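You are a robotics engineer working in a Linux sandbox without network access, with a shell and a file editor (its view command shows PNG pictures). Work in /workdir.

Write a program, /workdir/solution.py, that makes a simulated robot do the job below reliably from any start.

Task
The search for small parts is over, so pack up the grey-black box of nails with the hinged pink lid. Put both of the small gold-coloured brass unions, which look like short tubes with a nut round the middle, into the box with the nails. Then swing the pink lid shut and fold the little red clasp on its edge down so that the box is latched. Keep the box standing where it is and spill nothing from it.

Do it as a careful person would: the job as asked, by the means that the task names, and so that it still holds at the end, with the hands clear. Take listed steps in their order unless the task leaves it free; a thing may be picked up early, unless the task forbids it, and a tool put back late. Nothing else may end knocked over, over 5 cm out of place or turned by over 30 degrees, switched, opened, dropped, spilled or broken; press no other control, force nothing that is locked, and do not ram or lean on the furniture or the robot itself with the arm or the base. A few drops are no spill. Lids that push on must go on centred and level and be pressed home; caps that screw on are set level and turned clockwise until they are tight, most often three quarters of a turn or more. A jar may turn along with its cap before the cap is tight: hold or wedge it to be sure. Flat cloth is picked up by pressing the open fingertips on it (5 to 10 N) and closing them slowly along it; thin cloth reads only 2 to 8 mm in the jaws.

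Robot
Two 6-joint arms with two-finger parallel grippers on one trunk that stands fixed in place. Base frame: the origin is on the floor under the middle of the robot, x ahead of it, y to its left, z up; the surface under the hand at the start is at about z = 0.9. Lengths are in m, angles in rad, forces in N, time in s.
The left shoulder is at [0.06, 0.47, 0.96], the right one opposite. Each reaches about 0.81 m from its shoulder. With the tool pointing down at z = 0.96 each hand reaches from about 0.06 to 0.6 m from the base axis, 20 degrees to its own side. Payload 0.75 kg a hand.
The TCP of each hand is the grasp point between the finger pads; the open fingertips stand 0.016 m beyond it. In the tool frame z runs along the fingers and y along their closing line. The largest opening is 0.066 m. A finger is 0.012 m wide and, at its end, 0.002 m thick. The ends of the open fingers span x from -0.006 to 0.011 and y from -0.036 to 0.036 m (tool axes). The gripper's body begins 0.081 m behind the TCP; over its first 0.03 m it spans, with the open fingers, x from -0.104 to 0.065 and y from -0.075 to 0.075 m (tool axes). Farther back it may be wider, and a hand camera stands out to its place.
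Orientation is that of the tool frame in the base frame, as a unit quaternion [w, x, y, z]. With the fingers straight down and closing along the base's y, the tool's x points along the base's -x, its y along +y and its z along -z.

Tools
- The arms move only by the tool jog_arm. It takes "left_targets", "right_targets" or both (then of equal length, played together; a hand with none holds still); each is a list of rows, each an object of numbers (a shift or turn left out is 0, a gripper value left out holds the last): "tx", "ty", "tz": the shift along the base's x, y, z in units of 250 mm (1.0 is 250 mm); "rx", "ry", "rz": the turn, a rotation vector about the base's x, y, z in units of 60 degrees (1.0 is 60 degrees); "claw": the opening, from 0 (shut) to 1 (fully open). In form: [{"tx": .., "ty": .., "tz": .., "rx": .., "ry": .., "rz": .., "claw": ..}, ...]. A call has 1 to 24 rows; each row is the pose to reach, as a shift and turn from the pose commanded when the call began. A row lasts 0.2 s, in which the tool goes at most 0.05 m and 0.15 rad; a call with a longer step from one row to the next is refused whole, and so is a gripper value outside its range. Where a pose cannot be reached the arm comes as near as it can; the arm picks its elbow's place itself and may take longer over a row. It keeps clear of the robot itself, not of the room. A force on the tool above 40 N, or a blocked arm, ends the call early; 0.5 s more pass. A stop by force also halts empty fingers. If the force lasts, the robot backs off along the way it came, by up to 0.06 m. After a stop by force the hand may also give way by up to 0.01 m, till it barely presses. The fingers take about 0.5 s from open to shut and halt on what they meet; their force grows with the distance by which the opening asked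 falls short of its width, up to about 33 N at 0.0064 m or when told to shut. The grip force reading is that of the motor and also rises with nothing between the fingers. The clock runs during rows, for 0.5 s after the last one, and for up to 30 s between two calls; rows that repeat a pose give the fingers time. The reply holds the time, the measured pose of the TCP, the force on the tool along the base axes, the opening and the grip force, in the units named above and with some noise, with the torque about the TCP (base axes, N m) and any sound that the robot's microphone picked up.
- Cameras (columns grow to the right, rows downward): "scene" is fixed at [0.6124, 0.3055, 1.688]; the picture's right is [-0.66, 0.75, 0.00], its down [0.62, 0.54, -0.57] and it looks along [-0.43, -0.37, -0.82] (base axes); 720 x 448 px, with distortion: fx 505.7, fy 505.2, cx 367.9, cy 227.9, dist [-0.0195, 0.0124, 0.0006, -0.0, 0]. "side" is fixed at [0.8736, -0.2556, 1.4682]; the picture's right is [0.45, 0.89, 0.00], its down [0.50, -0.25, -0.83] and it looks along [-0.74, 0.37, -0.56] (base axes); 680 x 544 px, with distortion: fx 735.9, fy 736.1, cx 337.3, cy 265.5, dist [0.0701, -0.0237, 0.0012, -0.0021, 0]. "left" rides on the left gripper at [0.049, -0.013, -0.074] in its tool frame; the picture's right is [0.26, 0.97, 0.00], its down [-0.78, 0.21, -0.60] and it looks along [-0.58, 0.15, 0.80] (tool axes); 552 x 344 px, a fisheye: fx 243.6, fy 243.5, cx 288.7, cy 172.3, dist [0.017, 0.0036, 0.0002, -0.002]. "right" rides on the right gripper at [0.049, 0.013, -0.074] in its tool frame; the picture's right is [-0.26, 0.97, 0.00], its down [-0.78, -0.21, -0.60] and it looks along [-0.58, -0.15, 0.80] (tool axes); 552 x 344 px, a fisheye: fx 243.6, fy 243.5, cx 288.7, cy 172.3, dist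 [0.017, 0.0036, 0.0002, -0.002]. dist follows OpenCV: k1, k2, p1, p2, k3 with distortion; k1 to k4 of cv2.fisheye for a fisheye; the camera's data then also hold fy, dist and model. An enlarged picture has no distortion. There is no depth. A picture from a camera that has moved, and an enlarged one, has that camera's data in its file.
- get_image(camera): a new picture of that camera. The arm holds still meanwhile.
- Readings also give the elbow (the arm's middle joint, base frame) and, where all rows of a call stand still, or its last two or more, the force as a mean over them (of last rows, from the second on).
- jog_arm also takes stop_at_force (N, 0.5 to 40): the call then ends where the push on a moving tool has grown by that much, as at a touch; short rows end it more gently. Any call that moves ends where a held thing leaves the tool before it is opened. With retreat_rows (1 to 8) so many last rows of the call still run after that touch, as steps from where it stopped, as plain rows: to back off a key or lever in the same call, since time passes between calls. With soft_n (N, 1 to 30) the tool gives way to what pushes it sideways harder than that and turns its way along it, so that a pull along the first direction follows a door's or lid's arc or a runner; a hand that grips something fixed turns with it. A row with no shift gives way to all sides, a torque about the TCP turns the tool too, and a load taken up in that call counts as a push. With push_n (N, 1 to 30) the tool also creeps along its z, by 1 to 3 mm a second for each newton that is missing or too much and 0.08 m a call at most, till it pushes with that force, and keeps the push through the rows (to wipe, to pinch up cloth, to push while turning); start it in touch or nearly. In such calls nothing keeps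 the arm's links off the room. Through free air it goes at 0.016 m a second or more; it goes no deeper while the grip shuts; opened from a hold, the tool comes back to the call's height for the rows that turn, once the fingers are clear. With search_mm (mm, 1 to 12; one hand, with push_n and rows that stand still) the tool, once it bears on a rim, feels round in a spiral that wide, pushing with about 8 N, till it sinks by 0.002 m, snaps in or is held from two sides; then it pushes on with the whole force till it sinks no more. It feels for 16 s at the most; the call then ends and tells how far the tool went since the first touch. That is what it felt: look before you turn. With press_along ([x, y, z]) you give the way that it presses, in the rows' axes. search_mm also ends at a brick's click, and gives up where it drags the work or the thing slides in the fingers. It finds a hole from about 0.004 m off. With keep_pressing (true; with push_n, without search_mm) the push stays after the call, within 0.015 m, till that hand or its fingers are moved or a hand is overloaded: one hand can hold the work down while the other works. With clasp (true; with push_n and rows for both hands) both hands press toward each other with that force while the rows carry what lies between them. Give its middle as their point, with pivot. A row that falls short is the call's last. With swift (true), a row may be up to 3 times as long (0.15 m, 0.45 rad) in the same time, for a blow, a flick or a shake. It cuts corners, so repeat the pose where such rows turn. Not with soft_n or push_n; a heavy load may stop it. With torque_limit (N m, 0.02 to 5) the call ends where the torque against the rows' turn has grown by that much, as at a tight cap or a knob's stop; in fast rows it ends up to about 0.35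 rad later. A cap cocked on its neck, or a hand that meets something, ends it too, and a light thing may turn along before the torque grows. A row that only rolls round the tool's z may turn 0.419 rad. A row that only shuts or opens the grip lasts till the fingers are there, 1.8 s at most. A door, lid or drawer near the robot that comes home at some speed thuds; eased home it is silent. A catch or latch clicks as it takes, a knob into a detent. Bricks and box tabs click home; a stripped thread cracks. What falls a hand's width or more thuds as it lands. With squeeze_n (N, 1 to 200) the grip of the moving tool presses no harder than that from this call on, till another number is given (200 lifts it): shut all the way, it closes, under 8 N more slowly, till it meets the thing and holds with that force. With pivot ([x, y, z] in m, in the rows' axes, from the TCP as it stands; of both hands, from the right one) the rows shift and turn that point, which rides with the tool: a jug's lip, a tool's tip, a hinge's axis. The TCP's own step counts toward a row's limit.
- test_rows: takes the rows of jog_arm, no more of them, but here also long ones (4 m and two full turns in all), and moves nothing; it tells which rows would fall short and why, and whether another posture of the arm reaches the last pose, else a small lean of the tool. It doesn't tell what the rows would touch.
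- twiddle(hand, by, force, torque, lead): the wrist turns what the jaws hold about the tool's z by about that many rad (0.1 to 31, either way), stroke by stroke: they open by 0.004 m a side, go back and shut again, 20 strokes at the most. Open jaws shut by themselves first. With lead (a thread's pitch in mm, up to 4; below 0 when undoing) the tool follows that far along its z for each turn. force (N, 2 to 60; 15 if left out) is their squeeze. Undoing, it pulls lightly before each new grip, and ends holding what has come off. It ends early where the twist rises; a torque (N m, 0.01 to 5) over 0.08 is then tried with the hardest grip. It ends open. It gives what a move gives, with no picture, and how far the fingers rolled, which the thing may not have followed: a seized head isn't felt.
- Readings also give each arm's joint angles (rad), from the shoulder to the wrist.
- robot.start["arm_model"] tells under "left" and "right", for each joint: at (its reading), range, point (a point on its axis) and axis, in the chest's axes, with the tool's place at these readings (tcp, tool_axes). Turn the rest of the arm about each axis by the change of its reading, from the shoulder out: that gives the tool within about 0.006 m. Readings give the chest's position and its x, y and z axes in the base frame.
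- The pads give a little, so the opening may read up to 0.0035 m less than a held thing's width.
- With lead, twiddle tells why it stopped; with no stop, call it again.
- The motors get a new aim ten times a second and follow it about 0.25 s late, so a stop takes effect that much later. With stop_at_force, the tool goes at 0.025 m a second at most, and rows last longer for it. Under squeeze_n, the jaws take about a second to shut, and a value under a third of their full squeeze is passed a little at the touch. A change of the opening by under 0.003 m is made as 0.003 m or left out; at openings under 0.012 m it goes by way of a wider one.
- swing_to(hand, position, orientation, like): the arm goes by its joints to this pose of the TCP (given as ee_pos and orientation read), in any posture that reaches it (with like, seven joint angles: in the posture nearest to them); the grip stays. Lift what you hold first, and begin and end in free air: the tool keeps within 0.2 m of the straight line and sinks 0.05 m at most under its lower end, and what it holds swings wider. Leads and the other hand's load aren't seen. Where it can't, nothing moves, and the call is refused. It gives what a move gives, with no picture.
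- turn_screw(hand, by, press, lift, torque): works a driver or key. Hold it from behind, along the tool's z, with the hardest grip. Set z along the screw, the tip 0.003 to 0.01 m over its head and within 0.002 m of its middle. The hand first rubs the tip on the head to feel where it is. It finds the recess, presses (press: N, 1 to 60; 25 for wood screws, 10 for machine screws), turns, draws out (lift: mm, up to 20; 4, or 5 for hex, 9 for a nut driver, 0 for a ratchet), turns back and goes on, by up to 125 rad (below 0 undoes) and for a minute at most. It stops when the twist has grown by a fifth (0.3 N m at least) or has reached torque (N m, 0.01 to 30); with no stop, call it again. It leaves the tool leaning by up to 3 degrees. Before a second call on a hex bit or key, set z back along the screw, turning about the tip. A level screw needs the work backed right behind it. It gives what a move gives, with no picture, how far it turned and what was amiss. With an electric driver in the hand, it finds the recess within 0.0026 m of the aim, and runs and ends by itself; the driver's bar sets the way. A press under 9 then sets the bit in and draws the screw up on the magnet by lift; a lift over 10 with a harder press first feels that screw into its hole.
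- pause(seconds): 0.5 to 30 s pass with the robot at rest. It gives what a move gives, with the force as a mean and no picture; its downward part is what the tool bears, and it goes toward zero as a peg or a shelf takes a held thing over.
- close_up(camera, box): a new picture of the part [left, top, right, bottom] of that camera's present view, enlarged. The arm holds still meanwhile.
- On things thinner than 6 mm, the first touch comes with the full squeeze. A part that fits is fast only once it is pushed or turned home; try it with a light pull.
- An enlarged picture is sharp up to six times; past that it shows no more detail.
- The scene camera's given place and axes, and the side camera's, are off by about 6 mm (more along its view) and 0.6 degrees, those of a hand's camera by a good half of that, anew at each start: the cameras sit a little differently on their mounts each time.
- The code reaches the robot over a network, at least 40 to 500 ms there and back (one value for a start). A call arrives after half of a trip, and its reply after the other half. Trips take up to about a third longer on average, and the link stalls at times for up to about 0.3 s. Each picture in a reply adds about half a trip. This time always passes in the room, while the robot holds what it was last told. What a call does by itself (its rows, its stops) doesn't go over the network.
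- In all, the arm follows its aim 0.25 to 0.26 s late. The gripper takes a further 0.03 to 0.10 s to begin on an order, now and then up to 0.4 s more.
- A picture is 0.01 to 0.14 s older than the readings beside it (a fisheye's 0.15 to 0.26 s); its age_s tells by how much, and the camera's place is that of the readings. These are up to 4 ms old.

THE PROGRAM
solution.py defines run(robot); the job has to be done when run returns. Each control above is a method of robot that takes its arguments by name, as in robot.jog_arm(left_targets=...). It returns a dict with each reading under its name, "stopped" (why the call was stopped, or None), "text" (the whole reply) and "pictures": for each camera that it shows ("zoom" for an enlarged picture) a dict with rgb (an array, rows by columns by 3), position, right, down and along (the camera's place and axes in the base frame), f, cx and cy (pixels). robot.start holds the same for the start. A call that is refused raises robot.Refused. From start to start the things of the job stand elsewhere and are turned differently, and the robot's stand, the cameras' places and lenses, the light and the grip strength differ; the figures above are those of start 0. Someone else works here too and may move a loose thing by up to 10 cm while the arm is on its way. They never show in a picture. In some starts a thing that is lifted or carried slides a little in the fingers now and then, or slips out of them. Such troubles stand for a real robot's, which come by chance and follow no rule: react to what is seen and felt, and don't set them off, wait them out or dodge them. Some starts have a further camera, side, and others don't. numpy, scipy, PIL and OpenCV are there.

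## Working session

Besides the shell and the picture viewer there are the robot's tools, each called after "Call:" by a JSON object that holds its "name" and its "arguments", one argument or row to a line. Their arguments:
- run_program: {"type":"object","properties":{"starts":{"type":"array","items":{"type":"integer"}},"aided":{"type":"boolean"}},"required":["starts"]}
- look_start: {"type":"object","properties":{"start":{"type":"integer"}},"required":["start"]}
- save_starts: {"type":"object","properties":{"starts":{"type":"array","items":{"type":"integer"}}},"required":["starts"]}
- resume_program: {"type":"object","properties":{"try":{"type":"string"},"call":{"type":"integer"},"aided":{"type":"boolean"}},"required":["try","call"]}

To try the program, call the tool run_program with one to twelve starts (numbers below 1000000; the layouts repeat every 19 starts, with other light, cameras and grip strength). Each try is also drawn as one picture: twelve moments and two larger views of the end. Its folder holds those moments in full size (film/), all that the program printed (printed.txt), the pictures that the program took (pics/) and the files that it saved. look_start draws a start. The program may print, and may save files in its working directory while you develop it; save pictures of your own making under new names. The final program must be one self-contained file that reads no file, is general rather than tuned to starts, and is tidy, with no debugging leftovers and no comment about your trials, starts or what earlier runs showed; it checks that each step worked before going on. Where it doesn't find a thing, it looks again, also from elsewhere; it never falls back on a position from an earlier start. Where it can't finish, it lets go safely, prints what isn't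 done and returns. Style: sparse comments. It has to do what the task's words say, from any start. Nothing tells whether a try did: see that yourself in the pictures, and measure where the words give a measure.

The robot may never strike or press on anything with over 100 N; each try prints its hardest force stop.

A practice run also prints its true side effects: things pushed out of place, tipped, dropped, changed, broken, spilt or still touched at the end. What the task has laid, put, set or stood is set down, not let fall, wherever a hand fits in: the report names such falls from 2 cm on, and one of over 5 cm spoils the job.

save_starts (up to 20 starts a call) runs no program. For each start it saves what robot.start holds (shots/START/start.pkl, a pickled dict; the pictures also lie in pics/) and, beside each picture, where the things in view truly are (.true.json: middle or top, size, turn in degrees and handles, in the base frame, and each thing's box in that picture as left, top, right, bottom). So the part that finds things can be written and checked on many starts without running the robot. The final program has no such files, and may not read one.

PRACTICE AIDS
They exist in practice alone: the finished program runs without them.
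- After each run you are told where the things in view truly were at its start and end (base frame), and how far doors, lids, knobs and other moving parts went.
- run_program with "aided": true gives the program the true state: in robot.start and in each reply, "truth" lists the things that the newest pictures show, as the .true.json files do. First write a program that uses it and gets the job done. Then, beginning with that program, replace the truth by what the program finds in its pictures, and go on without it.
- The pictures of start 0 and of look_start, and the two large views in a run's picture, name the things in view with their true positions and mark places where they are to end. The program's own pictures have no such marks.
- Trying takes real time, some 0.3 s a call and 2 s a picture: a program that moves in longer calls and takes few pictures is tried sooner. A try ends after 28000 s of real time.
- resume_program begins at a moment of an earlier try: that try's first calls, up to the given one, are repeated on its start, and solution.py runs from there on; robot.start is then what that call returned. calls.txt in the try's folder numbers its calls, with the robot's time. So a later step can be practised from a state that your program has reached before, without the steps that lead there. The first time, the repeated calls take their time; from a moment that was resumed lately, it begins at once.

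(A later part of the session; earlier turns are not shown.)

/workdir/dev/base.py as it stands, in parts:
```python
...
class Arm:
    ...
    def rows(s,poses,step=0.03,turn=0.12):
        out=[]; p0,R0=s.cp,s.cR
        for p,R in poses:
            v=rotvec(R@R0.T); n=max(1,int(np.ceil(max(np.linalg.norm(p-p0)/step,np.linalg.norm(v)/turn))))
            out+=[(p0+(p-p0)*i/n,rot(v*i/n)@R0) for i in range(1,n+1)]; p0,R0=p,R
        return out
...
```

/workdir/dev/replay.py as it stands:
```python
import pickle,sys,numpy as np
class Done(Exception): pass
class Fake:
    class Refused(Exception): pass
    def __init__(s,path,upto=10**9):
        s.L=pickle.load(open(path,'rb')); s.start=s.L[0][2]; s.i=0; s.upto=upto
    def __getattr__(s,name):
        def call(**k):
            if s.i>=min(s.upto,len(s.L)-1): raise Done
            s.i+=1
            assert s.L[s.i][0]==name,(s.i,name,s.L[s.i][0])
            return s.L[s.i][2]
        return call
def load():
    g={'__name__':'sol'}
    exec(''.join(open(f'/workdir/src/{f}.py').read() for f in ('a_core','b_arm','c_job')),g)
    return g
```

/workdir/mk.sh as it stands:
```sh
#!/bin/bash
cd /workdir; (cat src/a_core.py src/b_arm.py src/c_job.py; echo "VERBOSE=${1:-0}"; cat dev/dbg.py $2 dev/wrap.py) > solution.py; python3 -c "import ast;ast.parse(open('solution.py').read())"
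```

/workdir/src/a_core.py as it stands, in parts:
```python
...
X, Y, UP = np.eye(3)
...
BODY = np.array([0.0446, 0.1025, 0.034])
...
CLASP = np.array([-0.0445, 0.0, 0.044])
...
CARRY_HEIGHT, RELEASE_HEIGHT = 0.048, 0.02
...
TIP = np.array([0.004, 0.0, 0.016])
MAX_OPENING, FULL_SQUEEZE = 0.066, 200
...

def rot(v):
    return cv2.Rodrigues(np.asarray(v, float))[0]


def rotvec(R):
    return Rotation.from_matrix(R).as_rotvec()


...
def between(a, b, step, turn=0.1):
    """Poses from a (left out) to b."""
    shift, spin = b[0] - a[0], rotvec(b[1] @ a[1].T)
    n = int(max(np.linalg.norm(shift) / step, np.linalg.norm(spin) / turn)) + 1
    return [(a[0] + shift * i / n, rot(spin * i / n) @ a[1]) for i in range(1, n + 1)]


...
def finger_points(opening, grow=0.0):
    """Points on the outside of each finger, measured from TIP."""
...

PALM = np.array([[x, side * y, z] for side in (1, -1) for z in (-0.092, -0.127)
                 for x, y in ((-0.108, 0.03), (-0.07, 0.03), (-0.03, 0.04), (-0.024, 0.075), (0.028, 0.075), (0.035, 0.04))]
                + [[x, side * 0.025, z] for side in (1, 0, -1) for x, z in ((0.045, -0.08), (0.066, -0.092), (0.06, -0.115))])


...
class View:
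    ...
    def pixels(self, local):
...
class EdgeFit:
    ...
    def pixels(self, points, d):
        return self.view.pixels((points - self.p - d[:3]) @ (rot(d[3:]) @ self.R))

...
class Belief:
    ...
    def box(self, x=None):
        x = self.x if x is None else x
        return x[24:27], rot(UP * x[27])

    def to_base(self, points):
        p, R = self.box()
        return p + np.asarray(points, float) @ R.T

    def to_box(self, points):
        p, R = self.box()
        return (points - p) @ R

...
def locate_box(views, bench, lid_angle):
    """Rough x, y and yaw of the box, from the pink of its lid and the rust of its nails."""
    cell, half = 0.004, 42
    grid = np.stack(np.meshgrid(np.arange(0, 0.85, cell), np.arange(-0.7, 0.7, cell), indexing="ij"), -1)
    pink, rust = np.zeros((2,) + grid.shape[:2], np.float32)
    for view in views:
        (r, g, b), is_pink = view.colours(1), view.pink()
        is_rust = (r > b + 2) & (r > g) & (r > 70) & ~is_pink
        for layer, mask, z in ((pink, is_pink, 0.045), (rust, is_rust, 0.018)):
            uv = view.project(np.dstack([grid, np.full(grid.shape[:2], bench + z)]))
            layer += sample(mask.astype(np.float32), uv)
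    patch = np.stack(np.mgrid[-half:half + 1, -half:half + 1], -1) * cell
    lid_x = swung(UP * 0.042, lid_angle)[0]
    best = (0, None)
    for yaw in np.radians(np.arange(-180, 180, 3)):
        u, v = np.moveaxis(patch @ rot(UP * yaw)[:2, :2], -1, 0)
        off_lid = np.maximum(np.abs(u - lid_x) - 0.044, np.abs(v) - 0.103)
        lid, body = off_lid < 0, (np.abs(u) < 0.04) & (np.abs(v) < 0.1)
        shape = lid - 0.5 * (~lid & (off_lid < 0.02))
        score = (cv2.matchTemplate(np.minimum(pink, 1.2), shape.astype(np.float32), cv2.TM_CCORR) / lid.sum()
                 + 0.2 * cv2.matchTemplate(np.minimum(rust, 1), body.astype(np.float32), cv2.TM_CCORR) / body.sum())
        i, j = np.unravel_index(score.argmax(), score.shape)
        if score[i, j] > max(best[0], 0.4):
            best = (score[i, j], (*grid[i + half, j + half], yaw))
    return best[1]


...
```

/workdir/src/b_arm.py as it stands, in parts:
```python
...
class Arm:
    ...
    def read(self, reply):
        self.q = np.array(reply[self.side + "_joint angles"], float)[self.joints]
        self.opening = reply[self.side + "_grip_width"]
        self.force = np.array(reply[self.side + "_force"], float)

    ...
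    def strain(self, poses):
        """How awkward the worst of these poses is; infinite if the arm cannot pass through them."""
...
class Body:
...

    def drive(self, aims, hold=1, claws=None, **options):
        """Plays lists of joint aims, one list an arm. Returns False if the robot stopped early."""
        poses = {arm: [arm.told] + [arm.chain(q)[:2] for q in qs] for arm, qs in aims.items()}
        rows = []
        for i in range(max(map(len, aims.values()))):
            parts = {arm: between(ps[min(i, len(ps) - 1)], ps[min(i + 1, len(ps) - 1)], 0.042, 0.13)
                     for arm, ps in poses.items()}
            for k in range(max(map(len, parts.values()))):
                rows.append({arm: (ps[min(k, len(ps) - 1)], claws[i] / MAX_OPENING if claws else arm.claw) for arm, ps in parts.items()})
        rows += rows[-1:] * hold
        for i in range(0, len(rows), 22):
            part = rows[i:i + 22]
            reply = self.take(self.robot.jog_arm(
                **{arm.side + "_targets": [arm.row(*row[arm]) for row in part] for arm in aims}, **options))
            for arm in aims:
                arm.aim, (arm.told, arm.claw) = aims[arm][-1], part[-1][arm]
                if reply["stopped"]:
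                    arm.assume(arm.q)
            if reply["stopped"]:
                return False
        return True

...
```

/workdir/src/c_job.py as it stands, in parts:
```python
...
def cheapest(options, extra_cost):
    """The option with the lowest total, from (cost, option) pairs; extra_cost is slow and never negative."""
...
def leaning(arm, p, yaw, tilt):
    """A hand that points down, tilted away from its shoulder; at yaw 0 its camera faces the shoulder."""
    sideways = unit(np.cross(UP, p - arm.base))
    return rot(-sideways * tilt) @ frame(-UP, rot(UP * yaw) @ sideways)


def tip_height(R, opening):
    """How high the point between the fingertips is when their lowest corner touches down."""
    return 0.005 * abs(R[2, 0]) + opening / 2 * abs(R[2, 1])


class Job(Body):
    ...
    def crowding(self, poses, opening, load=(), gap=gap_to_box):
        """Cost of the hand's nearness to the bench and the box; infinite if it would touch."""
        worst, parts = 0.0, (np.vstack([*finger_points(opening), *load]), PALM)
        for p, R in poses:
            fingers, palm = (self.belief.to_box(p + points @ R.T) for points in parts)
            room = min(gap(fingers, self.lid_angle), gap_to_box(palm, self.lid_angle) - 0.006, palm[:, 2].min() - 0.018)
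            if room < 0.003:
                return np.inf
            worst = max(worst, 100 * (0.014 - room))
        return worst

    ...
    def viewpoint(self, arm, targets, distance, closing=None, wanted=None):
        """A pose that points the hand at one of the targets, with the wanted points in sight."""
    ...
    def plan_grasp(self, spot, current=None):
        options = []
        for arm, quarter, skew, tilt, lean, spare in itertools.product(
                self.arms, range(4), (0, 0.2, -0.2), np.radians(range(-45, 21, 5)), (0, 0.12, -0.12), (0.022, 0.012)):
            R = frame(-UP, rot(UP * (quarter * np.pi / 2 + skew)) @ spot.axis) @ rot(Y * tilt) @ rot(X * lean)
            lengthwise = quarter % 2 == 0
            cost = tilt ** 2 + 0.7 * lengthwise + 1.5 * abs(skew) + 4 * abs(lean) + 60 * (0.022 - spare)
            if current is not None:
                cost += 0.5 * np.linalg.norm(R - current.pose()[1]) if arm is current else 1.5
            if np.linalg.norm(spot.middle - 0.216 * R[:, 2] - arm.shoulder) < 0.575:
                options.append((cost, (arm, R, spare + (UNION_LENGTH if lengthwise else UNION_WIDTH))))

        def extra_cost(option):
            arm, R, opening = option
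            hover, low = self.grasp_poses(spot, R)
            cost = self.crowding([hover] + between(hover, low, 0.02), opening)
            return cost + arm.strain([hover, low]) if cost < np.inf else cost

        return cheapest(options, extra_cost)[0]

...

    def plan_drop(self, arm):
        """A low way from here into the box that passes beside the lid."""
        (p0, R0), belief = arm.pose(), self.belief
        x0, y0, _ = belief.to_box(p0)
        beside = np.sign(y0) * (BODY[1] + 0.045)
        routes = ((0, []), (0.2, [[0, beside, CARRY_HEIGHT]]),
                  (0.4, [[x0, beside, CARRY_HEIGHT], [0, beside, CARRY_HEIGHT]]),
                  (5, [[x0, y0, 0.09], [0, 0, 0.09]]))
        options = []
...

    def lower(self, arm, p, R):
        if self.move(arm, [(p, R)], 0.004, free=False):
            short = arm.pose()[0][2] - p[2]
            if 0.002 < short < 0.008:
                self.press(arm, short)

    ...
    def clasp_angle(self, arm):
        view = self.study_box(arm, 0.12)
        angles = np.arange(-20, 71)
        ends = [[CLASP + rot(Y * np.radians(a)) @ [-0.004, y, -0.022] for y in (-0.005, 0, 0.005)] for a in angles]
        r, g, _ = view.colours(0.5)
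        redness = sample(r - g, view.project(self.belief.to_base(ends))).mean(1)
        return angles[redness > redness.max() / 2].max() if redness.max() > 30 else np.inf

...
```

```bash
cd /workdir && sed -n 331,800p src/c_job.py
```

```text
        # Bearing of the working fingertip from the hinge, roll, opening, and which finger works.
        keys = np.array([[196, 50, 0.052, 1], [140, 30, 0.042, 1], [95, 0, 0.032, 1], [55, -15, 0.032, -1], [7, -50, 0.052, -1]])
        poses, openings = [], []
        for s in np.interp(np.linspace(196, 7, 33), keys[::-1, 0], np.arange(len(keys))[::-1]):
            bearing, roll, opening, finger = (np.interp(s, range(len(keys)), column) for column in keys.T)
            apart = level * np.cos(np.radians(roll)) - raised * np.sin(np.radians(roll))
            tip = swung(HINGE - 0.067 * X, np.radians(bearing)) + side * Y * (BODY[1] - 0.011)
            poses.append((self.belief.to_base(tip - finger * apart * opening / 2), box_R @ frame(z, flip * apart)))
            openings.append(opening)
        return poses, openings, box_R @ (side * Y)

    def plan_lid(self):
        options = [(abs(dip - 0.75) + abs(swing) + 2 * (side < 0), (arm, side, dip, swing, flip)) for arm, side, dip, swing, flip
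                   in itertools.product(self.arms, (1, -1), (0.65, 0.75, 0.85), (0, 0.2, -0.2, 0.4), (1, -1))]

        def extra_cost(option):
            poses = self.lid_sweep(*option[1:])[0][::4]
            lowest = min((p + PALM @ R.T)[:, 2].min() for p, R in poses) - self.bench
            return option[0].strain(poses) + 20 * max(0, 0.04 - lowest)

        return cheapest(options, extra_cost)[0]

    def swing_lid(self, arm, poses, openings, outward):
        p, R = poses[0]
        self.travel(arm, p + 0.045 * outward + 0.015 * UP, R, openings[0], 0.003)
        self.lid_touched, self.heard = True, ""
        going = self.move(arm, [(p + 0.02 * outward, R)], 0.008, 0.002) and self.move(arm, [(p, R)], 0.004)
        for i in range(1, len(poses), 21):
            # A thud means that the lid has got away and is down already.
            if going and "thud" not in self.heard:
                going = self.follow({arm: arm.path(poses[i:i + 21], 1, 1)}, claws=openings[i:i + 21], squeeze_n=8)
        p, R = arm.pose()
        if p[2] > poses[-1][0][2] + 0.005:
            self.move(arm, [(p + 0.012 * UP, R), (p + 0.045 * outward + 0.02 * UP, R)], 0.004)
        else:
            p = poses[-1][0] - 0.004 * UP
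            self.move(arm, [(p + 0.007 * outward, R), (p + 0.016 * outward, R)], CREEP / 2)
            self.move(arm, [(p + 0.045 * outward + 0.02 * UP, R)], 0.008)

    def shut_lid(self):
        for _ in range(2):
            plan = self.plan_lid()
            if plan is None:
                break
            arm, *way = plan
            self.study_box(arm)
            if self.lid_angle != 0:
                self.swing_lid(arm, *self.lid_sweep(*way))
                self.belief.box_may_have_moved(0.004)
                self.study_box(arm)
            if self.lid_angle == 0:
                return
        raise Trouble("the lid is not shut")

    # The clasp

    def pinch_pose(self, R, point, opening):
        """The hand's pose with its lower fingertip at this point of the box."""
        return self.belief.to_base(point) + R[:, 1] * np.sign(R[2, 1]) * opening / 2, R

    def plan_pinch(self, slope):
        options = []
        for arm, flip, lean in itertools.product(self.arms, (1, -1), (0, 0.2, -0.2, 0.4, -0.4)):
            R = self.belief.box()[1] @ rot(-Y * slope) @ frame(-UP, flip * X) @ rot(Y * lean)
            options.append((2 * abs(lean), (arm, R)))

        def extra_cost(option):
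            arm, R = option
            return arm.strain([self.pinch_pose(R, CLASP + [-0.02, 0, z], 0.06) for z in (0.05, 0, -0.03)])

        return cheapest(options, extra_cost)[0]

    def pinch_clasp(self, arm, R):
        """One finger folds the clasp; the other bears on the lid, so that the squeeze snaps the clasp home."""
        opening, self.heard = 0.056, ""
        points = [CLASP + rot(Y * angle) @ [-0.003, 0, -0.018] for angle in np.radians([85, 60, 42, 25])]
        points.append([-0.055, 0, LID_TOP - opening * abs(R[2, 1])])
        arc = [self.pinch_pose(R, point, opening) for point in points]
        self.travel(arm, arc[0][0] + 0.025 * UP, R, opening)
        going = (self.move(arm, [(arc[0][0] + 0.005 * UP, R)], 0.008, 0.002)
                 and self.move(arm, arc, CREEP, free=False) and self.press(arm, 0.009))
        for squeeze in (7, 10, 13, 17, 22, 27, 33):
            if going and "click" not in self.heard:
                going = np.linalg.norm(arm.force) > 30 or self.press(arm, 0.002)
                self.grip(arm, 0.04, squeeze)
        self.grip(arm, arm.claw * MAX_OPENING, 1)
        arm.claw = arm.opening / MAX_OPENING
        p, R = arm.pose()
        self.ease(arm, arm.aims(arm.path([(p + 0.003 * UP, R)], 1))[-1])
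        self.grip(arm, opening)
        self.move(arm, [(p - 0.05 * R[:, 2], R)], 0.008)
        self.belief.box_may_have_moved(0.004)

    def clasp_angle(self, arm):
        view = self.study_box(arm, 0.12)
        angles = np.arange(-20, 71)
        ends = [[CLASP + rot(Y * np.radians(a)) @ [-0.004, y, -0.022] for y in (-0.005, 0, 0.005)] for a in angles]
        r, g, _ = view.colours(0.5)
        redness = sample(r - g, view.project(self.belief.to_base(ends))).mean(1)
        return angles[redness > redness.max() / 2].max() if redness.max() > 30 else np.inf

    def latch(self):
        clicked = False
        for slope in np.radians([26, 28, 23, 26]):
            plan = self.plan_pinch(slope)
            if plan is None:
                break
            self.study_box(plan[0], 0.12)
            if self.lid_angle != 0:
                self.shut_lid()
                continue
            self.pinch_clasp(*plan)
            clicked |= "click" in self.heard
            if self.clasp_angle(plan[0]) < (9 if clicked else 4):
                return
        raise Trouble("the clasp is not latched")

    # The whole

    def withdraw(self):
        """Puts back what a hand still holds, and takes both hands away."""
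        for arm in filter(self.holds, self.arms):
            hover, low = self.taken_from
            self.travel(arm, *hover)
            self.touch_down(arm, low)
            self.let_go(arm, arm.opening + 0.012)
        self.park(*self.arms)

    def attempt(self, step):
        try:
            step()
        except (Trouble, self.robot.Refused) as trouble:
            print("Held up:", trouble)
            return False
        return True

    def achieve(self, step):
        for _ in range(2):
            if self.attempt(step):
                return True
            self.attempt(self.withdraw)
        return False


def run(robot):
    job = Job(robot)
    steps = [("find the box", job.survey), ("put both unions into the box", job.pack), ("shut the lid", job.shut_lid),
             ("latch the clasp", job.latch), ("take the hands away", job.withdraw)]
    while steps and job.achieve(steps[0][1]):
        steps.pop(0)
    if steps:
        print("Not done:", ", ".join(name for name, _ in steps))
    else:
        print("Both unions are in the box, and the box is shut and latched.")
```

```bash
cd /workdir && cat dev/prof.py; cat dev/dbg.py | head -80; cat dev/wrap.py; ls runs | tail -30
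```

```text
import sys,time; sys.path.insert(0,'dev')
from replay import *
for RUN in sys.argv[1:]:
    g=load(); r=Fake(f'runs/{RUN}/log.pkl'); T={}
    for n in ('plan_drop','plan_grasp','plan_lid','plan_pinch','viewpoint','find_box','look'):
        def w(old,n):
            def f(s,*a,**k):
                t=time.process_time(); x=old(s,*a,**k); T.setdefault(n,[]).append(round(time.process_time()-t,1)); return x
            return f
        setattr(g['Job'],n,w(getattr(g['Job'],n),n))
    try: g['run'](r)
    except Done: pass
    print(RUN,T)
QUIET=('count_inside','clasp_angle')

def _wrapm(cls,name,fmt):
    old=getattr(cls,name)
    def new(self,*a,**k):
        r=old(self,*a,**k)
        try: t=fmt(self,r,*a,**k)
        except Exception as e: t=f'fmt {e!r}'
        if t and (VERBOSE>=0 or name in QUIET): print(f'[{len(self.robot.log)-1}] {name}',t)
        return r
    setattr(cls,name,new)
_mm=lambda v:(np.asarray(v)*1e3).round(1)
_last=[]
_ob=EdgeFit.best
def _best(s):
    r=_ob(s); _last.append((int(r.good),int(r.visible),float((np.linalg.norm(r.shift[:3])*1e3).round(1)))); return r
EdgeFit.best=_best
def _f(s,r,arm,*a,**k):
    pc=[l for l in s.robot.log if l[0]=='get_image'][-1][2]['pictures'][arm.side]['position']; p,R=arm.chain(arm.q)[:2]
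    t=f'{arm.side[0]} {r[1]} {_last} box {_mm(s.belief.x[24:27])} {np.degrees(s.belief.x[27]):.1f}'; _last.clear()
    if VERBOSE<0 and not r[1] and (a or arm.claw==0): print('   LOOK FAILED',t)
    return t
_wrapm(Body,'look',_f)
_wrapm(Job,'spot_near',lambda s,r,*a:r and f'{_mm(r.middle)} {np.degrees(np.arctan2(r.axis[1],r.axis[0]))%180:.0f} doubt {r.doubt:.2f}' or 'none')
def _g(s,r,arm,o,sq=200):
    rr=s.robot.log[-1][2]; p,R=arm.pose(); u=R[:,1]*np.sign(R[2,1])*arm.opening/2
    if s.lid_angle==0: return f'{sq} op {arm.opening} grip {rr[arm.side+"_finger_force"]} Fz {arm.force[2]} C {_mm(s.belief.to_box(p-u))} T {_mm(s.belief.to_box(p+u))}'
    return f'{o:.3f} -> {arm.opening} at {_mm(s.belief.to_box(arm.pose()[0]))}'
_wrapm(Body,'grip',_g)
_wrapm(Job,'count_inside',lambda s,r,arm:str([_mm(s.belief.to_box(p)) for p in s.inside]))
if VERBOSE: _wrapm(Body,'move',lambda s,r,arm,poses,*a,**k:f'{arm.side[0]} to {_mm(s.belief.to_box(poses[-1][0]))} err {_mm(arm.pose()[0]-poses[-1][0])} F {arm.force}')
_wrapm(Job,'clasp_angle',lambda s,r,arm:str(r))
_wrapm(Job,'touch_down',lambda s,r,arm,pose:f'{r} {arm.side[0]} err {_mm(arm.pose()[0]-pose[0])} F {arm.force} tilt {np.degrees(np.arccos(-pose[1][2,2])):.0f}')
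QUIET+=('plan_lid',)
_wrapm(Job,'plan_lid',lambda s,r:r and f'{r[0].side} {r[1:]}' or 'none')
def _tu(s):
    T=s.robot.log[-1][2].get('truth',[]); b=[t for t in T if t['name']=='nail box']
    return [(((np.array(t['centre'])-[*b[0]['centre'][:2],0.9])*1e3).round().astype(int).tolist(),int(t['yaw']%180)) for t in T if 'union' in t['name']] if b else ''
_lg=Job.let_go
def _let_go(s,arm,o):
    p,R=arm.pose(); a=_tu(s); w=arm.opening; _lg(s,arm,o)
    print(f'[{len(s.robot.log)-1}] let_go {arm.side[0]} w{w} at {_mm(s.belief.to_box(p))} tilt {np.degrees(np.arccos(-R[2,2])):.0f} {a} -> {_tu(s)}')
Job.let_go=_let_go
QUIET=('count_inside','clasp_angle')

import pickle as _pk
class _Spy:
    def __init__(s,robot): s._r=robot; s.start=robot.start; s.Refused=robot.Refused; s.log=[('start',{},dict(robot.start))]
    def __getattr__(s,name):
        def call(**k):
            r=getattr(s._r,name)(**k); s.log.append((name,k,r))
            extra=[l for l in r['text'].split('\n') if l.startswith('heard') or r['stopped'] and not l.startswith(('left','right','chest','time'))]
            if 'truth' in r: (_track if VERBOSE>=0 else _nails)(len(s.log)-1,r['truth'])
            if extra: print('   >>',len(s.log)-1,extra)
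            return r
        return call
def _checkpoint(name):
    old=getattr(Job,name)
    def new(s):
        st={'x':s.belief.x,'P':s.belief.P,'arms':[{k:getattr(a,k) for k in ('q','aim','told','claw','opening','force')} for a in s.arms],'start':s.robot.start,'inside':s.inside,'lid_angle':s.lid_angle,'lid_touched':s.lid_touched}
        _pk.dump(st,open(f'state_{name}_{len(s.robot.log)-1}.pkl','wb'))
        return old(s)
    setattr(Job,name,new)
for _n in ('shut_lid','latch'): _checkpoint(_n)
_run=run
def run(robot):
    np.set_printoptions(suppress=True,linewidth=200,precision=4)
    spy=_Spy(robot)
    try:
        if 'STATE' in globals():
            st=_pk.load(open(STATE,'rb')); spy.start=st['start']; job=Job(spy)
            spy.log*=int(STATE.split('_')[-1][:-4])+1
            job.belief.x,job.belief.P=st['x'],st['P']
            for a,d in zip(job.arms,st['arms']): a.__dict__.update(d)
            for k in ('inside','lid_angle','lid_touched'): setattr(job,k,st[k])
            stage(job)
        else: _run(spy)
    finally: _pk.dump(spy.log,open('log.pkl','wb'))
def snap(job,tag,cam='side',half=0.13):
    v=job.picture(cam); c=v.project(job.belief.to_base([0.02,0,0.04])); h=half*v.f[0]/np.linalg.norm(job.belief.box()[0]-v.p)
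    r=job.robot.close_up(camera=cam,box=[int(c[0]-1.3*h),int(c[1]-h),int(c[0]+1.3*h),int(c[1]+h)])
    cv2.imwrite(f'snap_{tag}.png',r['pictures']['zoom']['rgb'][...,::-1])

def dump_things(job,tag,ends=(-1,1),c0=None):
    v=View(job.robot.start['pictures']['scene']); out={}
    for e in ends:
      for yy in ((0.05*e,0.075*e) if e else (0,)):
        for xx in (-0.03,-0.015,0.0,0.015,0.03):
            c=v.project(job.belief.to_base([xx,yy,0.01])); h=4
            try: r=job.robot.close_up(camera='scene',box=[int(c[0]-h),int(c[1]-h),int(c[0]+h),int(c[1]+h)])
            except Exception as ex: print(ex); h=8; r=job.robot.close_up(camera='scene',box=[int(c[0]-h),int(c[1]-h),int(c[0]+h),int(c[1]+h)])
            T=r['truth']; T=T['things'] if isinstance(T,dict) else T
            for th in T: out[(th['name'],tuple(th['centre']))]=th
    _pk.dump(out,open(f'things_{tag}.pkl','wb')); print(tag,len(out))

_seen={}
def _track(i,T):
    out=[]; ch=[]
    for t in T:
        n,c=t['name'],np.array(t['centre'])
        if 'vice' in n: continue
        if 'now' in t:
            if abs(_seen.get(n,-99)-t['now'])>0.4: out.append(f"{n[9:]} {t['now']}")
            _seen[n]=t['now']; continue
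        L=_seen.setdefault(n,[])
        dy=lambda o:abs((o['yaw']-t['yaw']+180)%360-180)
        d=lambda o:np.linalg.norm(np.array(o['centre'])-c)+(dy(o)*3e-4 if 'nail' in n and 'box' not in n else 0)
        o=min(L,key=d,default=None)
        lim=0.007 if n=='rusty nail' else 0.1
        if o is None or d(o)>lim: L.append(dict(t)); continue
        if n=='rusty nail':
            if abs(o['tilt']-t['tilt'])>1: ch.append(abs(o['tilt']-t['tilt']))
        elif np.linalg.norm(np.array(o['centre'])-c)>0.0009 and c[2]<0.93 or dy(o)>0.5 and 'box' in n:
            out.append(f"{n[-4:]} {((c-o['centre'])*1e3).round().astype(int).tolist()}".replace(', ',','))
        o.update(t)
    if ch: out.append(f'ROLL {sorted(ch)[::-1]}')
    if out: print('   T',i,'; '.join(out))

_T0=_pk.load(open('/workdir/runs/018_start1/things.pkl','rb'))
_ref=[[np.array(c)-[0.359,-0.03,0.9],t['yaw'],t['tilt'],t['tilt'],(np.array(c)-[0.359,-0.03,0.9])] for (n,c),t in _T0.items() if n=='rusty nail']
def _nails(i,T):
    b=[t for t in T if t['name']=='nail box']
    if not b: return
    b=b[0]; R=rot(UP*np.radians(b['yaw']+90)); out=[]
    for t in T:
        if t['name']!='rusty nail': continue
        p=(np.array(t['centre'])-[*b['centre'][:2],0.9])@R; yaw=t['yaw']-b['yaw']-90
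        d=lambda r:np.linalg.norm(r[0]-p)+3e-4*abs((r[1]-yaw+180)%360-180)
        r=min(_ref,key=d)
        if d(r)>0.009: continue
        r[0],r[1]=p,yaw
        if abs(t["tilt"]-r[3])>(20 if abs(r[2]-18)>0 else 2): out.append(f"{(r[4]*1e3).round().astype(int).tolist()} {r[2]}->{t['tilt']}".replace(', ',',')); r[3]=t['tilt']
    if out: print('   N',i,' '.join(out))
032_start0
032_start1
032_start2
032_start3
032_start6
032_start7
032_start8
032_start9
033_start1
033_start11
033_start13
033_start14
033_start15
033_start16
033_start3
033_start4
034_start1
034_start10
034_start12
034_start17
034_start18
034_start5
034_start6
034_start7
035_start1
035_start18
035_start2
035_start7
035_start8
035_start9
```

```bash
cd /workdir && cp -r src src_bak2 && python3 - <<'EOF'
import re
s=open('src/c_job.py').read()
a=s.index('    def plan_drop(self, arm):'); b=s.index('    def lower(self, arm, p, R):')
new='''    def plan_carry(self, arm, p, R):
        """A low way from here to this pose in the box that passes beside the lid, and its cost."""
        start = arm.pose()
        x, y, _ = self.belief.to_box(start[0])
        beside = np.sign(y) * (BODY[1] + 0.045)
        routes = ((0, []), (0.2, [[0, beside, CARRY_HEIGHT]]),
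                  (0.4, [[x, beside, CARRY_HEIGHT], [0, beside, CARRY_HEIGHT]]), (5, [[x, y, 0.09], [0, 0, 0.09]]))

        def way(vias):
            points = [self.belief.to_base(via) for via in vias] + [p + UP * (self.bench + CARRY_HEIGHT - p[2])]
            spin = rotvec(R @ start[1].T) / len(points)
            return [(point, rot(spin * (i + 1)) @ start[1]) for i, point in enumerate(points)] + [(p, R)]

        def crowding(poses):
            return self.crowding(poses, arm.opening + 0.008, self.load, gap_to_walls)

        def extra_cost(way):
            poses = [pose for a, b in zip([start] + way, way) for pose in between(a, b, 0.02, 0.3)]
            cost = crowding(poses)
            return cost + arm.strain([start] + poses) if cost < np.inf else cost

        if crowding([(p, R)]) == np.inf or arm.strain([(p, R)]) == np.inf:
            return None, np.inf
        return cheapest([(detour, way(vias)) for detour, vias in routes], extra_cost)

    def plan_drop(self, arm):
        """Aims at a free place along the front wall, where the nails lie lowest."""
        options, R0 = [], arm.pose()[1]
        for x, y in itertools.product((-0.024, -0.02, -0.015), (-0.079, -0.073, -0.056, -0.051, -0.046, 0.073)):
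            p = self.belief.to_base([x, y, RELEASE_HEIGHT])
            taken = sum(max(0, 0.023 - np.linalg.norm((p - q)[:2])) for q in self.inside)
            for yaw, tilt in itertools.product(np.radians(range(-150, 151, 15)), np.radians(range(0, 41, 5))):
                R = leaning(arm, p, yaw, tilt)
                cost = 1000 * taken + 4 * (y > 0) + 130 * x - 50 * abs(y) + tilt ** 2 + 0.5 * np.linalg.norm(R - R0)
                options.append((cost, (p + UP * tip_height(R, arm.opening), R)))
        pose = cheapest(options, lambda pose: self.plan_carry(arm, *pose)[1])[0]
        return pose and self.plan_carry(arm, *pose)[0]

'''
open('src/c_job.py','w').write(s[:a]+new+s[b:])
EOF
cat dev/replay.py; time python3 dev/prof.py 035_start8 035_start18 035_start1 035_start2
```

```text
import pickle,sys,numpy as np
class Done(Exception): pass
class Fake:
    class Refused(Exception): pass
    def __init__(s,path,upto=10**9):
        s.L=pickle.load(open(path,'rb')); s.start=s.L[0][2]; s.i=0; s.upto=upto
    def __getattr__(s,name):
        def call(**k):
            if s.i>=min(s.upto,len(s.L)-1): raise Done
            s.i+=1
            assert s.L[s.i][0]==name,(s.i,name,s.L[s.i][0])
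            return s.L[s.i][2]
        return call
def load():
    g={'__name__':'sol'}
    exec(''.join(open(f'/workdir/src/{f}.py').read() for f in ('a_core','b_arm','c_job')),g)
    return g
Both unions are in the box, and the box is shut and latched.
035_start8 {'find_box': [0.3], 'viewpoint': [0.9, 1.2, 0.5, 0.5, 0.0, 1.2, 0.0, 0.6, 1.2, 1.2, 0.5, 0.5], 'look': [0.4, 0.4, 0.4, 0.4, 0.4, 0.3, 0.3, 0.4, 0.4, 0.3, 0.3, 0.4, 0.4, 0.4, 0.4, 0.4], 'plan_grasp': [0.1, 0.1], 'plan_drop': [4.9, 3.9], 'plan_lid': [0.1], 'plan_pinch': [0.0]}
Both unions are in the box, and the box is shut and latched.
035_start18 {'find_box': [0.3], 'viewpoint': [0.9, 1.4, 0.8, 0.8, 0.0, 0.8, 0.2, 1.4, 1.4, 1.4, 0.9, 0.6, 0.6], 'look': [0.4, 0.4, 0.4, 0.4, 0.4, 0.2, 0.3, 0.4, 0.5, 0.3, 0.3, 0.3, 0.4, 0.4, 0.4, 0.4, 0.4, 0.4], 'plan_grasp': [0.1, 0.1, 0.2], 'plan_drop': [1.0, 2.9], 'plan_lid': [0.2], 'plan_pinch': [0.0]}
Both unions are in the box, and the box is shut and latched.
035_start1 {'find_box': [0.3], 'viewpoint': [0.8, 1.0, 0.6, 0.7, 0.0, 0.8, 0.0, 1.0, 1.1, 1.1, 0.7, 0.7], 'look': [0.4, 0.4, 0.4, 0.4, 0.4, 0.3, 0.3, 0.2, 0.3, 0.4, 0.4, 0.2, 0.3, 0.4, 0.4, 0.4, 0.4, 0.4], 'plan_grasp': [0.1, 0.2, 0.2, 0.1], 'plan_drop': [0.8, 3.4], 'plan_lid': [0.1], 'plan_pinch': [0.0]}
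Both unions are in the box, and the box is shut and latched.
035_start2 {'find_box': [0.3], 'viewpoint': [0.9, 1.0, 0.7, 0.8, 0.0, 1.1, 0.0, 0.8, 1.1, 1.1, 0.7, 0.7], 'look': [0.4, 0.4, 0.4, 0.5, 0.4, 0.3, 0.3, 0.4, 0.4, 0.3, 0.3, 0.4, 0.4, 0.4, 0.4, 0.4], 'plan_grasp': [0.1, 0.1], 'plan_drop': [3.8, 2.1], 'plan_lid': [0.1], 'plan_pinch': [0.0]}
real	1m32.632s
user	1m30.207s
sys	0m1.155s
```

```bash
cd /workdir && cat src/a_core.py src/b_arm.py src/c_job.py > /tmp/clean.py && awk 'length>120{print NR": "length": "$0}' /tmp/clean.py; python3 -m pyflakes /tmp/clean.py 2>&1 | head; python3 - <<'EOF'
import ast,re,collections
s=open('/tmp/clean.py').read()
t=ast.parse(s)
names=collections.Counter(re.findall(r'[A-Za-z_]\w*',s))
for n in ast.walk(t):
    if isinstance(n,(ast.FunctionDef,ast.ClassDef)) and names[n.name]<2: print('unused',n.name)
for n in t.body:
    if isinstance(n,ast.Assign):
        for x in ast.walk(n.targets[0]):
            if isinstance(x,ast.Name) and names[x.id]<2: print('unused const',x.id)
for f in ast.walk(t):
    if isinstance(f,ast.FunctionDef):
        st={x.id for x in ast.walk(f) if isinstance(x,ast.Name) and isinstance(x.ctx,ast.Store)}|{a.arg for a in f.args.args}
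        ld={x.id for x in ast.walk(f) if isinstance(x,ast.Name) and isinstance(x.ctx,ast.Load)}
        u=st-ld-{'_','self'}
        if u: print(f.name,u)
EOF
```

```text
123: 124:                  for x, y in ((-0.108, 0.03), (-0.07, 0.03), (-0.03, 0.04), (-0.024, 0.075), (0.028, 0.075), (0.035, 0.04))]
124: 126:                 + [[x, side * 0.025, z] for side in (1, 0, -1) for x, z in ((0.045, -0.08), (0.066, -0.092), (0.06, -0.115))])
254: 131:             uv = self.view.pixels((points - self.p - flat[:, None, :3]) @ (Rotation.from_rotvec(flat[:, 3:]).as_matrix() @ self.R))
572: 137:                 rows.append({arm: (ps[min(k, len(ps) - 1)], claws[i] / MAX_OPENING if claws else arm.claw) for arm, ps in parts.items()})
738: 123:         for target, yaw, tilt in itertools.product(targets, np.radians(range(-135, 136, 15)), np.radians(range(0, 51, 5))):
772: 126:             pose = self.viewpoint(arm, targets, distance + 0.015 * attempt, belief.box()[1] @ closing, belief.to_base(wanted))
1015: 129:         keys = np.array([[196, 50, 0.052, 1], [140, 30, 0.042, 1], [95, 0, 0.032, 1], [55, -15, 0.032, -1], [7, -50, 0.052, -1]])
1026: 129:         options = [(abs(dip - 0.75) + abs(swing) + 2 * (side < 0), (arm, side, dip, swing, flip)) for arm, side, dip, swing, flip
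python3.13: No module named pyflakes
unused run
locate_box {'layer'}
```

```bash
cd /workdir && python3 - <<'EOF'
def sub(f,a,b):
    s=open(f).read(); assert s.count(a)==1,(f,a); open(f,'w').write(s.replace(a,b))
A,B,C='src/a_core.py','src/b_arm.py','src/c_job.py'
sub(A,'''PALM = np.array([[x, side * y, z] for side in (1, -1) for z in (-0.092, -0.127)
                 for x, y in ((-0.108, 0.03), (-0.07, 0.03), (-0.03, 0.04), (-0.024, 0.075), (0.028, 0.075), (0.035, 0.04))]
                + [[x, side * 0.025, z] for side in (1, 0, -1) for x, z in ((0.045, -0.08), (0.066, -0.092), (0.06, -0.115))])
''','''def palm_points():
    """Points on the outside of the gripper's body and its camera, measured from TIP."""
    body = (-0.108, 0.03), (-0.07, 0.03), (-0.03, 0.04), (-0.024, 0.075), (0.028, 0.075), (0.035, 0.04)
    camera = (0.045, -0.08), (0.066, -0.092), (0.06, -0.115)
    return np.array([[x, side * y, z] for side in (1, -1) for z in (-0.092, -0.127) for x, y in body]
                    + [[x, side * 0.025, z] for side in (1, 0, -1) for x, z in camera])
''')
sub(C,'np.vstack([*finger_points(opening), *load]), PALM)','np.vstack([*finger_points(opening), *load]), palm_points())')
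sub(C,'(p + PALM @ R.T)','(p + palm_points() @ R.T)')
sub(A,'''            uv = self.view.pixels((points - self.p - flat[:, None, :3]) @ (Rotation.from_rotvec(flat[:, 3:]).as_matrix() @ self.R))
''','''            turns = Rotation.from_rotvec(flat[:, 3:]).as_matrix() @ self.R
            uv = self.view.pixels((points - self.p - flat[:, None, :3]) @ turns)
''')
sub(B,'''            for k in range(max(map(len, parts.values()))):
                rows.append({arm: (ps[min(k, len(ps) - 1)], claws[i] / MAX_OPENING if claws else arm.claw) for arm, ps in parts.items()})
''','''            claw = {arm: openings[i] / MAX_OPENING if openings else arm.claw for arm in aims}
            for k in range(max(map(len, parts.values()))):
                rows.append({arm: (ps[min(k, len(ps) - 1)], claw[arm]) for arm, ps in parts.items()})
''')
sub(B,'def drive(self, aims, hold=1, claws=None, **options):','def drive(self, aims, openings=None, **options):')
sub(B,'rows += rows[-1:] * hold','rows.append(rows[-1])')
sub(C,'claws=openings[i:i + 21]','openings=openings[i:i + 21]')
sub(C,'''        options = []
        for target, yaw, tilt in itertools.product(targets, np.radians(range(-135, 136, 15)), np.radians(range(0, 51, 5))):
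''','''        options = []
        for target, yaw, tilt in itertools.product(targets, angles(-135, 135, 15), angles(0, 50, 5)):
''')
sub(C,'np.radians(range(-150, 151, 15)), np.radians(range(0, 41, 5))','angles(-150, 150, 15), angles(0, 40, 5)')
sub(C,'np.radians(range(-45, 21, 5))','angles(-45, 20, 5)')
sub(A,'np.radians(np.arange(-180, 180, 3))','angles(-180, 177, 3)')
sub(A,'''def rot(v):''','''def angles(first, last, step):
    return np.radians(range(first, last + 1, step))


def rot(v):''')
sub(C,'''        angles = np.arange(-20, 71)
        ends = [[CLASP + rot(Y * np.radians(a)) @ [-0.004, y, -0.022] for y in (-0.005, 0, 0.005)] for a in angles]
''','''        degrees = np.arange(-20, 71)
        ends = [[CLASP + rot(Y * np.radians(a)) @ [-0.004, y, -0.022] for y in (-0.005, 0, 0.005)] for a in degrees]
''')
sub(C,'return angles[redness','return degrees[redness')
sub(C,'''    def clasp_angle(self, arm):
''','''    def clasp_angle(self, arm):
        """How far the clasp stands off the wall, in degrees."""
''')
sub(C,'''            pose = self.viewpoint(arm, targets, distance + 0.015 * attempt, belief.box()[1] @ closing, belief.to_base(wanted))
''','''            pose = self.viewpoint(arm, targets, distance + 0.015 * attempt,
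                                  belief.box()[1] @ closing, belief.to_base(wanted))
''')
sub(C,'''        keys = np.array([[196, 50, 0.052, 1], [140, 30, 0.042, 1], [95, 0, 0.032, 1], [55, -15, 0.032, -1], [7, -50, 0.052, -1]])
''','''        keys = np.array([[196, 50, 0.052, 1], [140, 30, 0.042, 1], [95, 0, 0.032, 1],
                         [55, -15, 0.032, -1], [7, -50, 0.052, -1]])
''')
sub(C,'''        options = [(abs(dip - 0.75) + abs(swing) + 2 * (side < 0), (arm, side, dip, swing, flip)) for arm, side, dip, swing, flip
                   in itertools.product(self.arms, (1, -1), (0.65, 0.75, 0.85), (0, 0.2, -0.2, 0.4), (1, -1))]
''','''        options = []
        for arm, side, dip, swing, flip in itertools.product(
                self.arms, (1, -1), (0.65, 0.75, 0.85), (0, 0.2, -0.2, 0.4), (1, -1)):
            options.append((abs(dip - 0.75) + abs(swing) + 2 * (side < 0), (arm, side, dip, swing, flip)))
''')
EOF
grep -n "hold=" src/*.py; cat src/a_core.py src/b_arm.py src/c_job.py > /tmp/clean.py && awk 'length>120{print NR": "length": "$0}' /tmp/clean.py; python3 dev/prof.py 035_start8 | cut -c1-200; ./mk.sh -1
```

```text
Both unions are in the box, and the box is shut and latched.
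035_start8 {'find_box': [0.3], 'viewpoint': [1.1, 1.4, 0.6, 0.6, 0.0, 1.3, 0.0, 0.6, 1.3, 1.3, 0.5, 0.6], 'look': [0.4, 0.4, 0.5, 0.5, 0.4, 0.3, 0.3, 0.5, 0.4, 0.3, 0.3, 0.4, 0.4, 0.4, 0.4, 0.4], 'pla
```

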